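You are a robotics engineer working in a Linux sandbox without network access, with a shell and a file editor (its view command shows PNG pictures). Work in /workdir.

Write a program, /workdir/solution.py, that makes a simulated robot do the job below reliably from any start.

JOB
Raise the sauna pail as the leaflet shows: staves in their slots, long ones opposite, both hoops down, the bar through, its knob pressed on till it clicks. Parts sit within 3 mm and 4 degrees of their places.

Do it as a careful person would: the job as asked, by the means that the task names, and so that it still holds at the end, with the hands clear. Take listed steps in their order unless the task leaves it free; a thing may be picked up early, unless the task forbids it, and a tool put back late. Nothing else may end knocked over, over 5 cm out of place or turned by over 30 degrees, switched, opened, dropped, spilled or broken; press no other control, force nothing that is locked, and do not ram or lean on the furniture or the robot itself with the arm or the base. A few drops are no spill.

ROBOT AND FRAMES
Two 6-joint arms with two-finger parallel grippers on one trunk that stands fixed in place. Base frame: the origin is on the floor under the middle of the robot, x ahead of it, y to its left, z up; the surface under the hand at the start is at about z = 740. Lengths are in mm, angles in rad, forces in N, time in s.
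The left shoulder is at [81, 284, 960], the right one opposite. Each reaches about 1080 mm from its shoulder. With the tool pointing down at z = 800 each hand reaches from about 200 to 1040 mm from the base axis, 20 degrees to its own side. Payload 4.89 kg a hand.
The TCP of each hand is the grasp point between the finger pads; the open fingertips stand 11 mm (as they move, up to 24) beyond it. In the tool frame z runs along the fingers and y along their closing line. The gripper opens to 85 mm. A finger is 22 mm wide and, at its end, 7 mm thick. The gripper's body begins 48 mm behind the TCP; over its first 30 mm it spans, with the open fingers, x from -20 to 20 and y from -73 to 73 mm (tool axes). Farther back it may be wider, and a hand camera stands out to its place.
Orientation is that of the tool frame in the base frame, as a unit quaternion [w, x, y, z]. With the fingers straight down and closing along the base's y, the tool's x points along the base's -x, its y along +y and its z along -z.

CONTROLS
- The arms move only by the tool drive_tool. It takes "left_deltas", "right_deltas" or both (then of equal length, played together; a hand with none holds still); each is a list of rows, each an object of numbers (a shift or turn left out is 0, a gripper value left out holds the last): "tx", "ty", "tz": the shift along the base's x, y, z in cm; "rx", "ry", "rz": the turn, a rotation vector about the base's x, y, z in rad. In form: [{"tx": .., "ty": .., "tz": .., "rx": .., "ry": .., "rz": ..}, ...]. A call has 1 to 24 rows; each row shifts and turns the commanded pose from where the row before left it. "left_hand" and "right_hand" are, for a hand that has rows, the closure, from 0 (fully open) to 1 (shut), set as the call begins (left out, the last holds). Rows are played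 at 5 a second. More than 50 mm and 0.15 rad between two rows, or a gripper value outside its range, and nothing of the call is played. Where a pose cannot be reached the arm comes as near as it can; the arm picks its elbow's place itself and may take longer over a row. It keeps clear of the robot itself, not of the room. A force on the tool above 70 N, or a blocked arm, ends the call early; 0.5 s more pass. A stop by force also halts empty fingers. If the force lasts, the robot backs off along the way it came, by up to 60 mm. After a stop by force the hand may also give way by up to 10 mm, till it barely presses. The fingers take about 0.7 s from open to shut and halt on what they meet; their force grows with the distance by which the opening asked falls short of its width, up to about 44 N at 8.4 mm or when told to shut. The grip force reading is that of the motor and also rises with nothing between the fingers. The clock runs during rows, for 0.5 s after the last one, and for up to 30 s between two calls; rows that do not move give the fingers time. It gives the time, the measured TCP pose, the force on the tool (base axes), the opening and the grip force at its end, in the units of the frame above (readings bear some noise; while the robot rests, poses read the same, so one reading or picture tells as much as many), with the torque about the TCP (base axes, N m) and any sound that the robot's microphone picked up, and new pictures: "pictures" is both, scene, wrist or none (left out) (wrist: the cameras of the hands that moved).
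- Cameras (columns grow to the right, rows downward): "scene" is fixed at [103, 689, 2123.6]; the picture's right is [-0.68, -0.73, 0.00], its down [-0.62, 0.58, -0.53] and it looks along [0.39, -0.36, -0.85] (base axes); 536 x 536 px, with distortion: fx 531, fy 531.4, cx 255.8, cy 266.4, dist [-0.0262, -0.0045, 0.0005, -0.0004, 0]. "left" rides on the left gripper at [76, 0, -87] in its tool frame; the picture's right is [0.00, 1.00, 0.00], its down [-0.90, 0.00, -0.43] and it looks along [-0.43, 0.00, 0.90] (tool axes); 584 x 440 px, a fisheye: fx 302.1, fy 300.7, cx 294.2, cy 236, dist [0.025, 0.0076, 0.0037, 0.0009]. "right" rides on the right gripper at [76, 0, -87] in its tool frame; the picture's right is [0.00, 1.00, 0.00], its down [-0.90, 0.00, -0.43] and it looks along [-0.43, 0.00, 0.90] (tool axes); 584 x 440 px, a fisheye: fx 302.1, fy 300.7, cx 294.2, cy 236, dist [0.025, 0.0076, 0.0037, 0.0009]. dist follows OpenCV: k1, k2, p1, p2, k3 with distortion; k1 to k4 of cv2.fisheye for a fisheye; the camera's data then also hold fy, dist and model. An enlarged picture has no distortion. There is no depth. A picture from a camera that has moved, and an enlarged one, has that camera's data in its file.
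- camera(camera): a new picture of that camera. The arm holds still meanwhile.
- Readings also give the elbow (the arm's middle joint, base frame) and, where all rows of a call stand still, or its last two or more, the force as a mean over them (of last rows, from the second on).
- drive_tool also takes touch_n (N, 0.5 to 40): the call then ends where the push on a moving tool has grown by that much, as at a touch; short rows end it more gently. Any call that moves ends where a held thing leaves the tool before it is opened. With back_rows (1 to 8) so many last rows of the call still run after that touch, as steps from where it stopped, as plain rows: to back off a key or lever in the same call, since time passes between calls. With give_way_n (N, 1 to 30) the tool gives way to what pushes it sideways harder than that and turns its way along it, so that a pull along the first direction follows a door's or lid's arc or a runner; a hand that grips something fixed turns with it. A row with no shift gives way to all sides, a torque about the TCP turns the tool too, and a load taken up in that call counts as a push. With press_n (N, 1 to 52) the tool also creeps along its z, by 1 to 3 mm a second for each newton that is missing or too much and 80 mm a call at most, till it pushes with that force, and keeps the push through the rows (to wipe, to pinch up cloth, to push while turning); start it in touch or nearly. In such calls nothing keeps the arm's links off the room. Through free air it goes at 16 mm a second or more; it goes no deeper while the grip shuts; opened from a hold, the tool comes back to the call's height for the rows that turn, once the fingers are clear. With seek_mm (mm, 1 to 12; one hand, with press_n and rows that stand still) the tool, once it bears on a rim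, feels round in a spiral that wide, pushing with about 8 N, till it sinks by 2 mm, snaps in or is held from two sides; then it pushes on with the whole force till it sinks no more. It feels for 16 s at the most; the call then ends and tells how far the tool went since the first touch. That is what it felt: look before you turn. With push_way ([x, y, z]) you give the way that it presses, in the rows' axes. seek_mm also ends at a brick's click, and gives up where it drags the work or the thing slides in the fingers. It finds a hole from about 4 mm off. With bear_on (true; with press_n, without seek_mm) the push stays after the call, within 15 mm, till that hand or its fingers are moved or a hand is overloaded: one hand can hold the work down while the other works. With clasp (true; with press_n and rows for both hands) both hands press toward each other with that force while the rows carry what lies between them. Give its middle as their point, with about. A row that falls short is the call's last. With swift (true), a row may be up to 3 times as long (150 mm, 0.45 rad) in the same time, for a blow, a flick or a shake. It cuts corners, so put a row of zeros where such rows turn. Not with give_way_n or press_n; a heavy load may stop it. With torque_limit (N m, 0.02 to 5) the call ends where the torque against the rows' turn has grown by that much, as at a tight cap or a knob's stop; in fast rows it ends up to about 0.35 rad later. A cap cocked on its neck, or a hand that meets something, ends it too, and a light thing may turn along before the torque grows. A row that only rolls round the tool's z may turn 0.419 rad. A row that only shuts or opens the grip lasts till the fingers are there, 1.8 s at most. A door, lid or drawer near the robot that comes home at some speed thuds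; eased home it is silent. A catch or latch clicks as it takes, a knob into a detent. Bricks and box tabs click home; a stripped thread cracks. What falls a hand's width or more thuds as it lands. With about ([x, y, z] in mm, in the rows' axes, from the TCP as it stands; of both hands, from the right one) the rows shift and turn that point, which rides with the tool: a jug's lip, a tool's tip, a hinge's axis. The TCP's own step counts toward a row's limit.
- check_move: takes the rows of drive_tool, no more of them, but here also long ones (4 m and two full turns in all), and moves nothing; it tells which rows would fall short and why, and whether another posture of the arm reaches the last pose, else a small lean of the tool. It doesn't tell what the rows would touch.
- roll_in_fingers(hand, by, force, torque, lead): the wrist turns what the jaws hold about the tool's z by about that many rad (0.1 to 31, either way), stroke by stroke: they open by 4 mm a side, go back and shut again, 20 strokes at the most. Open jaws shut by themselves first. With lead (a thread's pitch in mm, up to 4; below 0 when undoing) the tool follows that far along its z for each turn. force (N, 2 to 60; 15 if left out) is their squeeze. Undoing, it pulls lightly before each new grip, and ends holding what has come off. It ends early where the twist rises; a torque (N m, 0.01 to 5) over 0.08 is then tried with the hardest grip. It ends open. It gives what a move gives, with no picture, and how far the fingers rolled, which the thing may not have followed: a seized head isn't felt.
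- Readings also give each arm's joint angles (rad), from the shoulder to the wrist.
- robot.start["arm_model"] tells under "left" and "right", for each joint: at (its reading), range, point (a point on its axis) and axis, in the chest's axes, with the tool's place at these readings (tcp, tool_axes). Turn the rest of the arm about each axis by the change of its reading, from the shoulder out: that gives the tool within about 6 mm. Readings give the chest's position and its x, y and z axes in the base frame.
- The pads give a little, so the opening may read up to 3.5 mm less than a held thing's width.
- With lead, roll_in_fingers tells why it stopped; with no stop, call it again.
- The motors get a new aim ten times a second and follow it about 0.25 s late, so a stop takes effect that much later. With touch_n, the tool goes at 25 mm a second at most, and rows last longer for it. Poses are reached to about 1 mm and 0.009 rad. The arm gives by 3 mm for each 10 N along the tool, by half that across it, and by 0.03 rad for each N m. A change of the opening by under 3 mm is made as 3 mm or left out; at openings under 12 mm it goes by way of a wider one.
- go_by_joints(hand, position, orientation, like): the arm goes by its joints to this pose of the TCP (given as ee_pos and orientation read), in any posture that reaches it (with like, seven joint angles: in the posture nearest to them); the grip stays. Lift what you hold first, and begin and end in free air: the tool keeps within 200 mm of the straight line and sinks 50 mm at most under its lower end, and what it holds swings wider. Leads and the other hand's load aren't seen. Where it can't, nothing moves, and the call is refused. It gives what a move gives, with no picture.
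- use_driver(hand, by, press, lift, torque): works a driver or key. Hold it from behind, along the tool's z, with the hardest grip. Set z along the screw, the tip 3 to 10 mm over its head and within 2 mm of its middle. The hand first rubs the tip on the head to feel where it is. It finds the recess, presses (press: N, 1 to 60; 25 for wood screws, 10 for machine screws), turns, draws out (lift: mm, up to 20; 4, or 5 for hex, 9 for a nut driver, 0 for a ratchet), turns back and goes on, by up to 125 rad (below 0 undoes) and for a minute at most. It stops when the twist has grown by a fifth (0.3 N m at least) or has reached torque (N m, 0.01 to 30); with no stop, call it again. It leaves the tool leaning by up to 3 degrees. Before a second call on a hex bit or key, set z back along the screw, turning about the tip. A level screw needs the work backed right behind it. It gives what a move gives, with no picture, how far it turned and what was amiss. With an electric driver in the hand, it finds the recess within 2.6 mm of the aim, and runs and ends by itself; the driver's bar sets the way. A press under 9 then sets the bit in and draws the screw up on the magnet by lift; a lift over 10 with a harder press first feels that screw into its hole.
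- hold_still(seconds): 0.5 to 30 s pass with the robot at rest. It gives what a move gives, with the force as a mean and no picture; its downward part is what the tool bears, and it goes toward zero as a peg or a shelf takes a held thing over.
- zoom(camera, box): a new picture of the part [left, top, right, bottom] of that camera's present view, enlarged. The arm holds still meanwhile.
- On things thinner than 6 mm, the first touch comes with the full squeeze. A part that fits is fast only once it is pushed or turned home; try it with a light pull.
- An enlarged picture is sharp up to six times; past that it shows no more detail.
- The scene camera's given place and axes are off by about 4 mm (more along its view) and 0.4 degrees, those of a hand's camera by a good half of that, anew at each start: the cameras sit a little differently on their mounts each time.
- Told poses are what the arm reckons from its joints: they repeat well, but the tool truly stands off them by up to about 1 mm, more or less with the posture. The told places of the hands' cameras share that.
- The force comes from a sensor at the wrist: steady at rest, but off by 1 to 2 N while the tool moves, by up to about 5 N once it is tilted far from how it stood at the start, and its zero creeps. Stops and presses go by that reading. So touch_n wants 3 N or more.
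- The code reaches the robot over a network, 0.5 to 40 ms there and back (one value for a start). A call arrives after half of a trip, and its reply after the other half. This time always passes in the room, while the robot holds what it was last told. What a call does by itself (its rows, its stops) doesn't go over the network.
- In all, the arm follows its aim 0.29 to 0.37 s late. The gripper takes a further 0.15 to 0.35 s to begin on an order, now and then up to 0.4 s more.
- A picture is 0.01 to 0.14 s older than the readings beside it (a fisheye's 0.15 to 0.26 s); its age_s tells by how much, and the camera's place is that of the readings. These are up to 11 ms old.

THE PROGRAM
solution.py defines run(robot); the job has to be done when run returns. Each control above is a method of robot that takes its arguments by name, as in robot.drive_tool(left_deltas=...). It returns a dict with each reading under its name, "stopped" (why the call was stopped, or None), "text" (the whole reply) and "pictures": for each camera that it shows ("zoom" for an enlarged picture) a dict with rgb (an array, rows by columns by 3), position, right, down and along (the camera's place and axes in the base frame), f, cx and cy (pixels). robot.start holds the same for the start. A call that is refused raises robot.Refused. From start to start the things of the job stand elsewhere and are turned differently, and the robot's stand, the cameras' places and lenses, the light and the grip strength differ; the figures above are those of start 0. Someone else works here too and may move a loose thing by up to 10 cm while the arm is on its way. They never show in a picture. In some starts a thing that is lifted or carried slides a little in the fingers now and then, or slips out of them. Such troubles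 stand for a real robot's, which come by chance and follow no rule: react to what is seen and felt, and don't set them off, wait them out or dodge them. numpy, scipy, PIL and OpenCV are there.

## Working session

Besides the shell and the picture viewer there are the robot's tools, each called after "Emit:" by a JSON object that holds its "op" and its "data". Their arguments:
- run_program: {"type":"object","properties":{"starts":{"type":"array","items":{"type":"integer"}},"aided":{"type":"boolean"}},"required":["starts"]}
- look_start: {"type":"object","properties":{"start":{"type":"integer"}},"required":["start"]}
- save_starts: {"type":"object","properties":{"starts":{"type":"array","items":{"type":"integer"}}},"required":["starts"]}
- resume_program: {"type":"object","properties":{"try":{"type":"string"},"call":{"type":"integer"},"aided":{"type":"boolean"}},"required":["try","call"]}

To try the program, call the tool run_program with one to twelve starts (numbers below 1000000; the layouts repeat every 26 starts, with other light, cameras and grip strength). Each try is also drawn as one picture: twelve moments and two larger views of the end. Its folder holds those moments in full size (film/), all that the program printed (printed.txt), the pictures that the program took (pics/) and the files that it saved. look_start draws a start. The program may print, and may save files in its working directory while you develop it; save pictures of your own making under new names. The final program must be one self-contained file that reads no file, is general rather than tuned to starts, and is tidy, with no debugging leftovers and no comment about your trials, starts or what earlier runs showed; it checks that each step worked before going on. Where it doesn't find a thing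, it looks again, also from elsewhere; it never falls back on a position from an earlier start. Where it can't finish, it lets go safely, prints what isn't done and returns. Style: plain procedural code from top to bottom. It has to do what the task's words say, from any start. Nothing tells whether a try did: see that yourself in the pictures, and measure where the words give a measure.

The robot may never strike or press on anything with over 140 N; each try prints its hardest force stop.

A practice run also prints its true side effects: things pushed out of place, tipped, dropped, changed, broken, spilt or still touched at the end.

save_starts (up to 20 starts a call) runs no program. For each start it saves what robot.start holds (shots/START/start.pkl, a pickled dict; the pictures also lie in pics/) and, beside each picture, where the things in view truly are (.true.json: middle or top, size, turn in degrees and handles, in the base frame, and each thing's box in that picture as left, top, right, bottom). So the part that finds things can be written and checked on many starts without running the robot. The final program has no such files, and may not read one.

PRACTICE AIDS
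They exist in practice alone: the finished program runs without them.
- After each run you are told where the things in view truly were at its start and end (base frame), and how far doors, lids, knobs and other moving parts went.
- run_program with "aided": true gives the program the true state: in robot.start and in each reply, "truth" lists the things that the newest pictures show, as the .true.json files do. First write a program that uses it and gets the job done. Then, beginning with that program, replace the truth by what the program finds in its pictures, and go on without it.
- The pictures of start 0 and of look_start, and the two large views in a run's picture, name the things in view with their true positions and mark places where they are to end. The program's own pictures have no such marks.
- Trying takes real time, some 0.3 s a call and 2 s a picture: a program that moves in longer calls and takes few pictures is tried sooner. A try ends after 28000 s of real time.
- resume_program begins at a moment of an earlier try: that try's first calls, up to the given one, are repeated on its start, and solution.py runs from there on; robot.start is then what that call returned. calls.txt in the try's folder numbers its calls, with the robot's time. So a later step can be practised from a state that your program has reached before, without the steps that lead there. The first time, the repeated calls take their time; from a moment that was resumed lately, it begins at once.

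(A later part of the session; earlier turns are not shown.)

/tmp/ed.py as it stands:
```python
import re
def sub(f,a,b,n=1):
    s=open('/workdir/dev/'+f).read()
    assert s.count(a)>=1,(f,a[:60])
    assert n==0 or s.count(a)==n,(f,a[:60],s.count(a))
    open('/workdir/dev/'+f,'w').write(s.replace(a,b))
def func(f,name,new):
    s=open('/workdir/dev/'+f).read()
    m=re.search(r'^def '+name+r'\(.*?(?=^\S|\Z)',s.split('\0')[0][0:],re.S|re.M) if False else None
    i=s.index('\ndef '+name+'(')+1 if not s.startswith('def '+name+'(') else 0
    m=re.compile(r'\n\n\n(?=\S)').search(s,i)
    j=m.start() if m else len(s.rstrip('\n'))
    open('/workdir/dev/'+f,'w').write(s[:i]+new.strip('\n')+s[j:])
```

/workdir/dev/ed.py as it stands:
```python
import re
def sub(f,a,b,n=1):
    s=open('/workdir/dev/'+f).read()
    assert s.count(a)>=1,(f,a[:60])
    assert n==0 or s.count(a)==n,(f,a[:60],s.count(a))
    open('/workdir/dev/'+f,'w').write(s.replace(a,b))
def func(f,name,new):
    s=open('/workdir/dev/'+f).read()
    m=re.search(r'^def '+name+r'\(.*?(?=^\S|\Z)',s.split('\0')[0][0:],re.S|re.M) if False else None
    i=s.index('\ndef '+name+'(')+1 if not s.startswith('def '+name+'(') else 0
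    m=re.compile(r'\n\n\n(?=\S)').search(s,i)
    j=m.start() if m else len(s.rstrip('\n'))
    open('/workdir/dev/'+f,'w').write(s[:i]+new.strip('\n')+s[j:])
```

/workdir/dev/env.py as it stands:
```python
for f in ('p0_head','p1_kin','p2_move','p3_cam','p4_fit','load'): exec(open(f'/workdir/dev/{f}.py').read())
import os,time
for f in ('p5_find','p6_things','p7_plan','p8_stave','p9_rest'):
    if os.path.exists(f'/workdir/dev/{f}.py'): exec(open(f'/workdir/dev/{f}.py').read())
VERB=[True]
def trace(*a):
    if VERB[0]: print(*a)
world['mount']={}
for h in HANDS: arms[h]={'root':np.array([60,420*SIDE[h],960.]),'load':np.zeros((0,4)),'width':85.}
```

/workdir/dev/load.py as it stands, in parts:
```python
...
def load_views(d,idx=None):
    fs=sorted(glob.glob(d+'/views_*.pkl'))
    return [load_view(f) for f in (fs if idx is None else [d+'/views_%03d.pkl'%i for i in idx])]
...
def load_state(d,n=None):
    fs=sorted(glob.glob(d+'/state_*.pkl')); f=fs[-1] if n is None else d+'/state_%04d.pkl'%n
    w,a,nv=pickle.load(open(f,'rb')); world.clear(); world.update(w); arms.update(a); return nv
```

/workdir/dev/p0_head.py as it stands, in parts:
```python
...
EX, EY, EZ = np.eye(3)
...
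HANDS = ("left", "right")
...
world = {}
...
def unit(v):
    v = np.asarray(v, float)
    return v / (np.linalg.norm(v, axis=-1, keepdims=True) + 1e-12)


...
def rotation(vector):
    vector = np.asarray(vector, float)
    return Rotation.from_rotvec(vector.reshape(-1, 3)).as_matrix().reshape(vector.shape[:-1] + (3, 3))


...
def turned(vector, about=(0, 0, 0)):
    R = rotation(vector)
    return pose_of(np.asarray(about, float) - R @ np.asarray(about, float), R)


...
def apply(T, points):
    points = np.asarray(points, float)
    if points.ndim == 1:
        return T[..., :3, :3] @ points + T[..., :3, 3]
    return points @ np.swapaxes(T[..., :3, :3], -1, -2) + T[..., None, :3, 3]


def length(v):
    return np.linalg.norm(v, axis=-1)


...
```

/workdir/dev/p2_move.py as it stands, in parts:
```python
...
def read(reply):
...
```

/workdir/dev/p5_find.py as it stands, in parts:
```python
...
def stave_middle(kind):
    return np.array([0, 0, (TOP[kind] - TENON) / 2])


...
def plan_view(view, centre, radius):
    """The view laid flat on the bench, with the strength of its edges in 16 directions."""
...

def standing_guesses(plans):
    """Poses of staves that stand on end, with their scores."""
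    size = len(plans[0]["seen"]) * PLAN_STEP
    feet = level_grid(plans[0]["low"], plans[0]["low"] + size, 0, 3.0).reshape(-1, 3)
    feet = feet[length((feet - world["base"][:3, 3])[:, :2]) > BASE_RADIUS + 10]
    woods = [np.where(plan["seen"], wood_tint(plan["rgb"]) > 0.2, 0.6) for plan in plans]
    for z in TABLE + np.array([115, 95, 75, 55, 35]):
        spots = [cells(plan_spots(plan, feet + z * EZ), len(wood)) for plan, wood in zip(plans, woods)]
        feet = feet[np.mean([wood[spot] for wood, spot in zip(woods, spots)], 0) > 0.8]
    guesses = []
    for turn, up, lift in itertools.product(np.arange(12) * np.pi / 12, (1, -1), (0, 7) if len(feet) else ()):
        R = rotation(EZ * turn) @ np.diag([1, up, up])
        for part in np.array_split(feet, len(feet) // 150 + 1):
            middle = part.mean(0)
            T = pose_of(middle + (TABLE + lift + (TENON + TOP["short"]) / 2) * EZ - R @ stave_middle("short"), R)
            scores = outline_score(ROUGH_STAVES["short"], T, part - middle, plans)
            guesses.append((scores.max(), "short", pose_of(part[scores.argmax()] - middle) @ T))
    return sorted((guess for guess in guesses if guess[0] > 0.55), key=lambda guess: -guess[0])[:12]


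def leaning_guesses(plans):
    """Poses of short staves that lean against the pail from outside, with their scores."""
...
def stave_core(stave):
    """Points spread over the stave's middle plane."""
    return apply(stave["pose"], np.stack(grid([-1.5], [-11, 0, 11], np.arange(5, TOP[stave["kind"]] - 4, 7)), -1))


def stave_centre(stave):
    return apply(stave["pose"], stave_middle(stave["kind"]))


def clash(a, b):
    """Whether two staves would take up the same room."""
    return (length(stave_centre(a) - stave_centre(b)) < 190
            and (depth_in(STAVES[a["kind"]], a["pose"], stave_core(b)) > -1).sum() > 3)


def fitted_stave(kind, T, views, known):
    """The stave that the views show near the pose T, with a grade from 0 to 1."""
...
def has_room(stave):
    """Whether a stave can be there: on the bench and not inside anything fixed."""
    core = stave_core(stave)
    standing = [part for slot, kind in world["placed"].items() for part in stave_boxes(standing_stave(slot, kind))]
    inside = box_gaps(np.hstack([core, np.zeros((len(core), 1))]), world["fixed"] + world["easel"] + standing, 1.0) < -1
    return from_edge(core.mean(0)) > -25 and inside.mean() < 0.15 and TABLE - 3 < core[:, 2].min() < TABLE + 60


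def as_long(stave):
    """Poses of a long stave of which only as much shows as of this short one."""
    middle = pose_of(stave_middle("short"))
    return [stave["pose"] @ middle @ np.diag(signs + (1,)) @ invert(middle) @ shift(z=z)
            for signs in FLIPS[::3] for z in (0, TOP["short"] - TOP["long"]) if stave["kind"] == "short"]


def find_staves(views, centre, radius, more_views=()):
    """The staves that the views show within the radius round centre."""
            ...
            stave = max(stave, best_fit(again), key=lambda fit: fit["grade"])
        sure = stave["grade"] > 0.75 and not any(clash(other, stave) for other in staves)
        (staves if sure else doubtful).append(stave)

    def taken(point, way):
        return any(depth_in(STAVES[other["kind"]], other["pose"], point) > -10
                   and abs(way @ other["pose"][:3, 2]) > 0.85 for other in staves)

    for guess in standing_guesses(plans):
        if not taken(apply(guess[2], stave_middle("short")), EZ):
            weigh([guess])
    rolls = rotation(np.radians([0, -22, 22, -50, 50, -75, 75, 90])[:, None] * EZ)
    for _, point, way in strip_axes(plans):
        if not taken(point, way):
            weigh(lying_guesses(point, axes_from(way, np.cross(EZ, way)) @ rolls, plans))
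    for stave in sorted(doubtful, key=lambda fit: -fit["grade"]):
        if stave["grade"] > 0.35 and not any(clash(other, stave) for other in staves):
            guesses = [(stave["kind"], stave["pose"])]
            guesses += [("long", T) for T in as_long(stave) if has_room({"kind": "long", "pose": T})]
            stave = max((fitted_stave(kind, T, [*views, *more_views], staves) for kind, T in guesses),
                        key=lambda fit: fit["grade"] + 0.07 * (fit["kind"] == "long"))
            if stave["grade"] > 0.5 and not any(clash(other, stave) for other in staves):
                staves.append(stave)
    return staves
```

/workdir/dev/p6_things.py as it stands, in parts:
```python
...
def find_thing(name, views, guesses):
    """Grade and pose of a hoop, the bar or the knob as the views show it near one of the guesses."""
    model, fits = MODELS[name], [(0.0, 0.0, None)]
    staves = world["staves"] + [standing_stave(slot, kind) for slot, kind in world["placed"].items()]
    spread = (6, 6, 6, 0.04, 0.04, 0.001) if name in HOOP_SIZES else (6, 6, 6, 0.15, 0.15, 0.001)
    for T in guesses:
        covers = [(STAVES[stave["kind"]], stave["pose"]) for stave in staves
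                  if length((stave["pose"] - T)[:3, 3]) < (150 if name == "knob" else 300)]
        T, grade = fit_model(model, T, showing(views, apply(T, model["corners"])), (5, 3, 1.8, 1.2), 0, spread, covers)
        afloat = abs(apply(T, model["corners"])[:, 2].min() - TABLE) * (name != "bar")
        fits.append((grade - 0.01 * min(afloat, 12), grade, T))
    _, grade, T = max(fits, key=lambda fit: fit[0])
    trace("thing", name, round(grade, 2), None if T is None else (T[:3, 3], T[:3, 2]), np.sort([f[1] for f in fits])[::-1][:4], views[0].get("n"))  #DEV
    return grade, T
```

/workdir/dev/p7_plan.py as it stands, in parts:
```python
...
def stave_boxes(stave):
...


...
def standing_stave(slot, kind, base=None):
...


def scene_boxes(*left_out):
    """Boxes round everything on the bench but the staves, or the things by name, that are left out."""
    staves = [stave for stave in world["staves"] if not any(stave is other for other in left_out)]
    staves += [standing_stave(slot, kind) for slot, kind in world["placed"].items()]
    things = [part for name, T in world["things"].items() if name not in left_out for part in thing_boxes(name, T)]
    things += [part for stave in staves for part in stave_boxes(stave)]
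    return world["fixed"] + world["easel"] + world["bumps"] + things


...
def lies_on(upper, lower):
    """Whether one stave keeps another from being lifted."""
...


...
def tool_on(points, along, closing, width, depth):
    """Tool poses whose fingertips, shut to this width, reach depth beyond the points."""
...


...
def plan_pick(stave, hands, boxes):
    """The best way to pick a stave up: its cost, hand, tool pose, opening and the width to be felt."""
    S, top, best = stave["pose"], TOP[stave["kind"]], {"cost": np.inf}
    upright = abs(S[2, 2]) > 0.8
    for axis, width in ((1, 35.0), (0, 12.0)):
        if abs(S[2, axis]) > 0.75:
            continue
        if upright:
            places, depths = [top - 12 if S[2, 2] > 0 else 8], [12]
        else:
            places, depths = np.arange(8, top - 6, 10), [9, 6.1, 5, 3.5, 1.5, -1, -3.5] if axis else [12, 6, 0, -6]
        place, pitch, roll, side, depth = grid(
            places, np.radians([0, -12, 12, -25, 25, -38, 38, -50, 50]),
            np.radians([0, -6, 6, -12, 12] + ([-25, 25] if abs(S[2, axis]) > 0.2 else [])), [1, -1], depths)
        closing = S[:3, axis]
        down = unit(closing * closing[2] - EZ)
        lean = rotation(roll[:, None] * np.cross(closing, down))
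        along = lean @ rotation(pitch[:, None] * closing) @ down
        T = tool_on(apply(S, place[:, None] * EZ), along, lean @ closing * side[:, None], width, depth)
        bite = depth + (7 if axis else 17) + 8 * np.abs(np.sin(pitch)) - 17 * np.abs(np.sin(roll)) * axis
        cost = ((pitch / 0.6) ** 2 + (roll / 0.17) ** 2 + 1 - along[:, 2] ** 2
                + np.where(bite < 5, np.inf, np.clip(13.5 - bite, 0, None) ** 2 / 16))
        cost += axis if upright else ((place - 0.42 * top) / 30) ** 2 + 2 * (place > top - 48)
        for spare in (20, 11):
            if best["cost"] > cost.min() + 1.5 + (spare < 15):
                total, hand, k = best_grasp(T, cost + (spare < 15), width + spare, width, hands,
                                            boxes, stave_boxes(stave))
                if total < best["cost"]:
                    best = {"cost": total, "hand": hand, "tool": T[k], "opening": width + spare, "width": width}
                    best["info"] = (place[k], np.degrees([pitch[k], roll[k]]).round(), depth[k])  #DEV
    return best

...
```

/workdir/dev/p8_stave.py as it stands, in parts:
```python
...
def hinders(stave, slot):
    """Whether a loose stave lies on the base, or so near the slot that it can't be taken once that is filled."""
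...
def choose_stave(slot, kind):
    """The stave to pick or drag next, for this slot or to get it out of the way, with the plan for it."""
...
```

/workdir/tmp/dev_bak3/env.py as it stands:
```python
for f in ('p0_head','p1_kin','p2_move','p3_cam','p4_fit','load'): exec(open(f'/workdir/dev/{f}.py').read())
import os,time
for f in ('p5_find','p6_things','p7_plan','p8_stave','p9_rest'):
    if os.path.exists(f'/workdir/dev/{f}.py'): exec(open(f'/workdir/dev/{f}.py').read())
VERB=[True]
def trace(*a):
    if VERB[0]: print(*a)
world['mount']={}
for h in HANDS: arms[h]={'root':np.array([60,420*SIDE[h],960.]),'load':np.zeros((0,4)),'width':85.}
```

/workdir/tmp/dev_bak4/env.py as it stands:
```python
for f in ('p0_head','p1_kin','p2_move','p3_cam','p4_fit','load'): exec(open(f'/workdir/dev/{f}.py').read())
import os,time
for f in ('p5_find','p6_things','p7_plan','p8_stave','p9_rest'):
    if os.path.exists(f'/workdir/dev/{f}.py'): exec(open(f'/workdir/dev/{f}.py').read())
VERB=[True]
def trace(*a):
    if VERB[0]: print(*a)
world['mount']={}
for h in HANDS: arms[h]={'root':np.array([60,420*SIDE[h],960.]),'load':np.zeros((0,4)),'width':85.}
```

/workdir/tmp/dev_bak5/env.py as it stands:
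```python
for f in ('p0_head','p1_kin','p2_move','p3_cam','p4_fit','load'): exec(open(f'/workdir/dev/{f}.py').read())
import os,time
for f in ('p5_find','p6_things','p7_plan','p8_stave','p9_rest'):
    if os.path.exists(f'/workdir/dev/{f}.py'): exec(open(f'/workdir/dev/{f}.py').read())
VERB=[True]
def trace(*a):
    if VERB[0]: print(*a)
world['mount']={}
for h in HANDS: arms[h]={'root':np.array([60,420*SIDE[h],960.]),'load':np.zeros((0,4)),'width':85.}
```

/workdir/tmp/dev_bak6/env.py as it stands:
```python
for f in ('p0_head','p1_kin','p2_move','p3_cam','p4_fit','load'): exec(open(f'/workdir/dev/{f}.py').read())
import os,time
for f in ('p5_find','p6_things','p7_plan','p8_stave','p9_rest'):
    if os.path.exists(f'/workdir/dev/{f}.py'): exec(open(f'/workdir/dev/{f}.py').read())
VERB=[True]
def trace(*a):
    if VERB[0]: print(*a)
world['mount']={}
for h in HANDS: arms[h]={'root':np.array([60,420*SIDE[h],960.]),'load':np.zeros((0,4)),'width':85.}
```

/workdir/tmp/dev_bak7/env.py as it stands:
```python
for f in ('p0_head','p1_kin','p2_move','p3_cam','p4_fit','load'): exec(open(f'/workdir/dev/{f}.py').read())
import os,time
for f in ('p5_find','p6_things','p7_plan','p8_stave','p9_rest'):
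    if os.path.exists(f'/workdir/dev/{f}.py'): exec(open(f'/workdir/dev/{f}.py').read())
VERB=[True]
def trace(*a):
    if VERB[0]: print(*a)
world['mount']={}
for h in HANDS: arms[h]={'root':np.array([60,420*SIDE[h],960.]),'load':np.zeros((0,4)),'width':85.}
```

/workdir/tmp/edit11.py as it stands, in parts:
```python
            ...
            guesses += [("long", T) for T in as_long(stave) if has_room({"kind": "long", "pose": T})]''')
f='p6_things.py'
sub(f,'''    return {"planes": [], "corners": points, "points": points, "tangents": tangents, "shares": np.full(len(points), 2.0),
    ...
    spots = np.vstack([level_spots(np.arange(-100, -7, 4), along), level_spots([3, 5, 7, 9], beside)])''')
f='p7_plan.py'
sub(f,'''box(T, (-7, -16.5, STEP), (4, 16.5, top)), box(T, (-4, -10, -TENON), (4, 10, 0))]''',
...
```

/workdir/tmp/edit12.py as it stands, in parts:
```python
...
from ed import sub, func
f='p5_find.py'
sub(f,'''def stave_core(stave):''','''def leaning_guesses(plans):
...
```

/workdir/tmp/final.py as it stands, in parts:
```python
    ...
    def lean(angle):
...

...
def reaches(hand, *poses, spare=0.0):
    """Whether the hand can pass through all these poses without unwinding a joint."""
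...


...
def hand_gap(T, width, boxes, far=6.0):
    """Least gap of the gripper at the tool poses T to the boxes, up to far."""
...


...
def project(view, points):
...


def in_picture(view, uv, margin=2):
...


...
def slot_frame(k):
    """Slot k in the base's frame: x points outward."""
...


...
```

```bash
cd /workdir; cat > tmp/edit13.py <<'EOF'
import sys; sys.path.insert(0,'/workdir/dev')
from ed import sub, func
f='p5_find.py'
sub(f,'''    for guess in standing_guesses(plans):
        if not taken(apply(guess[2], stave_middle("short")), EZ):''','''    for guess in (leaning_guesses(plans) if world["placed"] else []) + standing_guesses(plans):
        if not taken(apply(guess[2], stave_middle("short")), guess[2][:3, 2]):''')
sub(f,'''            stave = max((fitted_stave(kind, T, [*views, *more_views], staves) for kind, T in guesses),''',
'''            stave = max((fitted_stave(kind, T, [*views, *more_views], staves + in_slots()) for kind, T in guesses),''')
sub(f,'''    standing = [part for slot, kind in world["placed"].items() for part in stave_boxes(standing_stave(slot, kind))]''',
'''    standing = [part for other in in_slots() for part in stave_boxes(other)]''')
f='p7_plan.py'
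func(f,'standing_stave','''def in_slots():
    """The staves that stand in the base."""
    return [{"kind": kind, "pose": world["base"] @ slot_frame(slot)} for slot, kind in world["placed"].items()]
''')
sub(f,'''    staves = [stave for stave in world["staves"] if not any(stave is other for other in left_out)]
    staves += [standing_stave(slot, kind) for slot, kind in world["placed"].items()]
''','''    staves = [stave for stave in world["staves"] if not any(stave is other for other in left_out)] + in_slots()
''')
sub('p6_things.py','''world["staves"] + [standing_stave(slot, kind) for slot, kind in world["placed"].items()]''','''world["staves"] + in_slots()''')
EOF
python3 tmp/edit13.py; grep -n standing_stave dev/p*.py; cat > tmp/tl2.py <<'EOF'
import sys,re
exec(open('/workdir/dev/env.py').read()); VERB[0]=False
part=int(sys.argv[1]); n=0
for d in sorted(glob.glob('/workdir/runs/02[56]_start*'))[part::2]:
    for l in open(d+'/log.txt'):
        m=re.search(r'=== slot .* calls (\d+)',l)
        if m: load_state(d,int(m.group(1)))
        m=re.search(r'\] look (\w+) \[ *([-\d.]+) +([-\d.]+) *\] views (\d+) left \d+ (.*)',l)
        if m and len(world['placed'])>1:
            c=np.array([float(m.group(2)),float(m.group(3)),755]); k=int(m.group(4))
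            if length((c-world['base'][:3,3])[:2])>235: continue
            V=[v for v in load_views(d,[k,k+1,k+2]) if v['camera']==m.group(1) and v['told'][2,3]>950]
            if len(V)<2: continue
            old=eval(m.group(5)); S=find_staves(V,c,145.); n+=1
            S=[s for s in S if np.mean([in_picture(v,project(v,stave_core(s))).mean() for v in V])>0.8]
            for s in S:
                e=min([length(np.array(o[1:4])-stave_centre(s))+99*(o[0]!=s['kind'][0]) for o in old]+[999])
                if e>5: print(d[-11:],k,'NEW',s['kind'],stave_centre(s),round(float(s['grade']),2),s['pose'][:3,2],'r',round(length((stave_centre(s)-world['base'][:3,3])[:2])),flush=True)
            for o in old:
                if min([length(np.array(o[1:4])-stave_centre(s)) for s in S]+[999])>5 and length(np.array(o[1:3])-c[:2])<130: print(d[-11:],k,'LOST',o,flush=True)
print(n,'looks')
EOF
timeout 570 python3 tmp/tl2.py 0 > tmp/o1.txt 2>&1 & timeout 570 python3 tmp/tl2.py 1 > tmp/o2.txt 2>&1; wait; cat tmp/o1.txt tmp/o2.txt
```

```text
026_start76 174 NEW short [750.49   9.9  800.36] 0.53 [ 0.09 -0.01 -1.  ] r 111
026_start76 205 NEW short [801.05  -1.92 801.92] 0.79 [-0.08 -0.07  0.99] r 106
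026_start76 435 NEW short [800.9   -1.49 802.02] 0.76 [-0.08 -0.06  1.  ] r 107
026_start84 106 NEW short [ 715.5 -254.9  791. ] 0.54 [-0.01  0.03  1.  ] r 105
67 looks
025_start69 69 LOST ('s', 971.0, -132.0, 804.0, 0.5)
026_start75 65 NEW short [770.     8.91 803.37] 0.52 [-0.09  0.04 -1.  ] r 110
026_start77 93 LOST ('s', 904.0, -396.0, 802.0, 0.73)
48 looks
```

```bash
cd /workdir; grep -n "views 93 " runs/026_start77/log.txt | cut -c1-250; cat > tmp/tl3.py <<'EOF'
import re
exec(open('/workdir/dev/env.py').read()); VERB[0]=False
d='/workdir/runs/026_start77'
for l in open(d+'/log.txt'):
    m=re.search(r'=== slot .* calls (\d+)',l)
    if m: load_state(d,int(m.group(1)))
    m=re.search(r'\] look (\w+) \[ *([-\d.]+) +([-\d.]+) *\] views 93 ',l)
    if m:
        c=np.array([float(m.group(2)),float(m.group(3)),755]); V=load_views(d,[93,94,95])
        for r in (125.,145.,200.):
            print(r,[(s['kind'][0],stave_centre(s).round().tolist(),round(float(s['grade']),2)) for s in find_staves(V,c,r)])
EOF
python3 tmp/tl3.py
```

```text
115:[ 493.1| 919|  94] look right [ 800.27 -369.82] views 93 left 11 [('s', 800.0, -369.0, 769.0, 0.81), ('s', 904.0, -396.0, 802.0, 0.73)]
125.0 [('s', [800.0, -369.0, 769.0], 0.81), ('s', [841.0, -510.0, 768.0], 0.7), ('s', [904.0, -396.0, 802.0], 0.73), ('s', [769.0, -255.0, 799.0], 0.59)]
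145.0 [('s', [800.0, -369.0, 769.0], 0.81), ('s', [841.0, -510.0, 768.0], 0.7), ('s', [769.0, -255.0, 799.0], 0.59)]
200.0 [('s', [800.0, -369.0, 769.0], 0.81), ('s', [841.0, -510.0, 768.0], 0.7), ('s', [769.0, -255.0, 799.0], 0.59)]
```

```bash
cd /workdir; cat > tmp/edit14.py <<'EOF'
import sys; sys.path.insert(0,'/workdir/dev')
from ed import sub, func
f='p5_find.py'
sub(f,'''    return sorted((guess for guess in guesses if guess[0] > 0.55), key=lambda guess: -guess[0])[:12]''','''    return best_guesses(guesses)''',2)
sub(f,'''def standing_guesses(plans):''','''def best_guesses(guesses):
    """The dozen best of the guesses (score, kind, pose), with three at the most in one place."""
    kept, places = [], []
    for score, kind, T in sorted(guesses, key=lambda guess: -guess[0]):
        middle = apply(T, stave_middle(kind))
        if score > 0.55 and sum(length(middle - place) < 20 for place in places) < 3:
            kept.append((score, kind, T))
            places.append(middle)
    return kept[:12]


def standing_guesses(plans):''')
sub(f,'''            if stave["grade"] > 0.5 and not any(clash(other, stave) for other in staves):''',
'''            if stave["grade"] > (0.64 if at_wall(stave) else 0.5) and not any(clash(other, stave) for other in staves):''')
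sub(f,'''def as_long(stave):''','''def at_wall(stave):
    """Whether a stave stands at the pail's wall, whose own edges look much like one."""
    return abs(stave["pose"][2, 2]) > 0.6 and length((stave_centre(stave) - world["base"][:3, 3])[:2]) < 140


def as_long(stave):''')
f='p7_plan.py'
sub(f,'''            places, depths = [top - 12 if S[2, 2] > 0 else 8], [12]
''','''            places, depths = np.array([top - 12, top - 36] if S[2, 2] > 0 else [8, 32]), [12, 5, 0, -4]
''')
sub(f,'''        cost += axis if upright else ((place - 0.42 * top) / 30) ** 2 + 2 * (place > top - 48)
''','''        if upright:
            cost += axis + 2 * (place != places[0]) + (12 - depth) / 4
        else:
            cost += ((place - 0.42 * top) / 30) ** 2 + 2 * (place > top - 48)
''')
EOF
python3 tmp/edit14.py; python3 tmp/tl3.py; cat > tmp/tl4.py <<'EOF'
exec(open('/workdir/dev/env.py').read())
d='/workdir/runs/026_start76'; load_state(d,749); world.update(troubles=0,searches=0)
V=load_views(d,[205,206,207]); S=find_staves(V,np.array([803,-1.5,755]),125.); world['staves']=S; print([(stave_centre(s),s['grade']) for s in S])
t=time.time(); st,pl=choose_stave(8,'short'); print(time.time()-t,pl, hinders(st,8))
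for h in HANDS: print(h,{k:v for k,v in plan_pick(st,{h:0},scene_boxes(st)).items() if k!='tool'})
# the same stave moved round the pail
for a in range(0,360,30):
    s2=dict(st,pose=turned(np.radians(a)*EZ,world['base'][:3,3])@st['pose']); world['staves']=[s2]
    p=plan_pick(s2,{h:0 for h in HANDS},scene_boxes(s2)); print(a,stave_centre(s2),round(p['cost'],1),p.get('hand'),p.get('info'),p.get('width'),p.get('opening'))
EOF
python3 tmp/tl4.py
```

```text
125.0 [('s', [800.0, -369.0, 769.0], 0.81), ('s', [841.0, -510.0, 768.0], 0.7), ('s', [904.0, -396.0, 802.0], 0.73)]
145.0 [('s', [800.0, -369.0, 769.0], 0.81), ('s', [841.0, -510.0, 768.0], 0.7)]
200.0 [('s', [800.0, -369.0, 769.0], 0.81), ('s', [841.0, -510.0, 768.0], 0.7)]
[(array([801.05,  -1.92, 801.92]), np.float64(0.7879997287731041)), (array([670.45, 118.52, 748.53]), np.float64(0.5672033841935721))]Traceback (most recent call last):
  File "/workdir/tmp/tl4.py", line 4, in <module>
    t=time.time(); st,pl=choose_stave(8,'short'); print(time.time()-t,pl, hinders(st,8))
                                                                          ~~~~~~~^^^^^^
  File "<string>", line 496, in hinders
  File "<string>", line 339, in stave_core
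TypeError: 'NoneType' object is not subscriptable
```

```bash
cd /workdir; cat > tmp/tl3.py <<'EOF'
import re
exec(open('/workdir/dev/env.py').read()); VERB[0]=False
d='/workdir/runs/026_start77'
for l in open(d+'/log.txt'):
    m=re.search(r'=== slot .* calls (\d+)',l)
    if m: load_state(d,int(m.group(1)))
    m=re.search(r'\] look (\w+) \[ *([-\d.]+) +([-\d.]+) *\] views 93 ',l)
    if m:
        c=np.array([float(m.group(2)),float(m.group(3)),755]); V=load_views(d,[93,94,95])
        for r in (125.,145.):
            plans=[plan_view(v,c,r+55) for v in V]
            print(r)
            for s,k,T in standing_guesses(plans): f=fitted_stave(k,T,V,[]); print('  ',round(s,2),apply(T,stave_middle(k)),T[:3,0],T[2,2],round(f['grade'],2))
EOF
python3 tmp/tl3.py; cat > tmp/tl4.py <<'EOF'
exec(open('/workdir/dev/env.py').read())
d='/workdir/runs/026_start76'; load_state(d,749); world.update(troubles=0,searches=0)
V=load_views(d,[205,206,207]); S=find_staves(V,np.array([803,-1.5,755]),125.); st=S[0]; world['staves']=[st]; pickle.dump(st,open('/workdir/tmp/lean.pkl','wb'))
print(st['pose'], world['base'][:3,3], lies_on(st,st))
S=st['pose']; boxes=scene_boxes(st)
for place in (97,73,50):
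  for pitch in (0,25,38,50,65):
    row=[]
    for depth in (12,5,0,-4):
        closing=S[:3,1]; down=unit(closing*closing[2]-EZ)
        g=[]
        for sg in (1,-1):
          for side in (1,-1):
            T=tool_on(apply(S,place*EZ),rotation(np.radians(sg*pitch)*closing)@down,side*closing,35,depth)
            g.append((min(hand_gap(T,w,boxes)[0] for w in (46,35)),reaches('left',T)[0],reaches('right',T)[0]))
        row.append([round(float(x[0]),1) for x in g if x[1] or x[2]])
    print(place,pitch,row)
EOF
python3 tmp/tl4.py
```

```text
125.0
   0.65 [ 902.  -400.   808.5] [0.71 0.71 0.  ] 1.0 0.71
   0.63 [ 902.  -400.   808.5] [0.87 0.5  0.  ] 1.0 0.73
   0.56 [ 902.  -400.   808.5] [0.5  0.87 0.  ] 1.0 0.56
   0.55 [ 818.  -466.   808.5] [-0.5   0.87  0.  ] 1.0 0.43
145.0
[[  0.75  -0.66  -0.08 804.71]
 [  0.65   0.75  -0.07   1.25]
 [  0.1   -0.     0.99 754.67]
 [  0.     0.     0.     1.  ]] [ 760.55 -100.28  764.37] False
97 0 [[-5.6, -8.6, -5.6, -8.6], [-5.6, -5.6, -5.6, -5.6], [-5.6, -5.6, -5.6, -5.6], [-5.6, -5.6, -5.6, -5.6]]
97 25 [[-8.2, -8.2, -22.4, -22.4], [-5.6, -5.6, -20.5, -20.5], [-4.6, -4.6, -19.1, -19.1], [-3.2, -3.2, -16.4, -16.4]]
97 38 [[-16.4, -16.4], [-17.3, -17.3], [-15.7, -15.7], [-14.1, -14.1]]
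97 50 [[-12.7, -12.7], [-12.3, -12.3], [-12.9, -12.9], [-13.5, -10.7]]
97 65 [[-11.3, -11.3], [-12.1, -12.1], [-10.8, -11.1], [-13.8, -10.9]]
73 0 [[-14.2, -16.1, -14.2, -16.1], [-10.2, -16.1, -10.2, -16.1], [-8.6, -16.1, -8.6, -16.1], [-5.9, -15.9, -5.9, -15.9]]
73 25 [[-8.0, -8.0, -24.8, -24.8], [-5.9, -5.9, -22.1, -22.1], [-4.9, -4.9, -20.7, -20.7], [-2.5, -2.5, -19.6, -19.6]]
73 38 [[-22.3, -17.0], [-21.8, -15.7], [-19.2, -17.3], [-16.0, -15.7]]
73 50 [[-14.3, -14.3], [-12.4, -12.4], [-12.8, -12.8], [-12.5, -12.5]]
73 65 [[-20.9, -20.9], [-25.0, -25.0], [-23.4, -23.4], [-21.7, -21.7]]
50 0 [[-15.3, -17.7, -15.3, -17.7], [-15.3, -17.7, -15.3, -17.7], [-15.2, -17.7, -15.2, -17.7], [-14.6, -17.7, -14.6, -17.7]]
50 25 [[-21.1, -6.4, -26.4, -26.4], [-18.2, -4.7, -24.5, -24.5], [-14.2, -2.6, -23.1, -23.1], [-10.6, -0.9, -22.0, -22.0]]
50 38 [[-20.8, -15.8], [-23.4, -16.7], [-21.3, -16.2], [-19.7, -17.2]]
50 50 [[-20.3, -24.1], [-22.0, -22.0], [-23.3, -23.3], [-21.5, -21.5]]
50 65 [[], [], [], []]
```

```bash
cd /workdir && ls dev tmp | head -100 && wc -l dev/p*.py && diff -rq dev tmp/dev_bak9
```

```text
dev:
base.py
build.sh
e1.py
e10.py
e2.py
e3.py
e4.py
e5.py
e6.py
e7.py
e8.py
e9.json
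e9.py
ed.py
env.py
final.py
kin.py
lg.sh
load.py
mont.py
mv0.py
p0_head.py
p10_run.py
p1_kin.py
p2_move.py
p3_cam.py
p4_fit.py
p5_find.py
p6_things.py
p7_plan.py
p8_stave.py
p9_rest.py
p_dev.py
picks.py
resume_head.py
seats.py
st.py
sv.py
t_base.py
t_find.py
t_hand.py
t_pick.py
t_survey.py
t_things.py
vis.py

tmp:
a.png
b.png
c.png
cs.py
d.png
dev_bak1
dev_bak2
dev_bak3
dev_bak4
dev_bak5
dev_bak6
dev_bak7
dev_bak8
dev_bak9
e27.png
e29.png
e30.png
e31.png
e32.png
e33.png
e34.png
e36.png
e37.png
easel.png
easel.py
easel2.py
easel3.py
ed8a.py
ed8b.py
ed8c.py
ed8d.py
ed8e.py
ed8f.py
edit1.py
edit10.py
edit11.py
edit12.py
edit13.py
edit14.py
edit2.py
edit3.py
edit4.py
edit5.py
edit6.py
edit7.py
final.py
found0.pkl
found1.pkl
found14.pkl
found15.pkl
found19.pkl
found2.pkl
   114 dev/p0_head.py
    56 dev/p10_run.py
   194 dev/p1_kin.py
   184 dev/p2_move.py
   116 dev/p3_cam.py
   127 dev/p4_fit.py
   436 dev/p5_find.py
   256 dev/p6_things.py
   313 dev/p7_plan.py
   673 dev/p8_stave.py
   530 dev/p9_rest.py
    16 dev/p_dev.py
    21 dev/picks.py
  3036 total
Only in dev: base.py
Only in dev: build.sh
Only in dev: e1.py
Only in dev: e10.py
Only in dev: e2.py
Only in dev: e3.py
Only in dev: e4.py
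Only in dev: e5.py
Only in dev: e6.py
Only in dev: e7.py
Only in dev: e8.py
Only in dev: e9.json
Only in dev: e9.py
Only in dev: ed.py
Only in dev: env.py
Only in dev: final.py
Only in dev: kin.py
Only in dev: lg.sh
Only in dev: load.py
Only in dev: mont.py
Only in dev: mv0.py
Files dev/p5_find.py and tmp/dev_bak9/p5_find.py differ
Files dev/p6_things.py and tmp/dev_bak9/p6_things.py differ
Files dev/p7_plan.py and tmp/dev_bak9/p7_plan.py differ
Only in dev: resume_head.py
Only in dev: seats.py
Only in dev: st.py
Only in dev: sv.py
Only in dev: t_base.py
Only in dev: t_find.py
Only in dev: t_hand.py
Only in dev: t_pick.py
Only in dev: t_survey.py
Only in dev: t_things.py
Only in dev: vis.py
```

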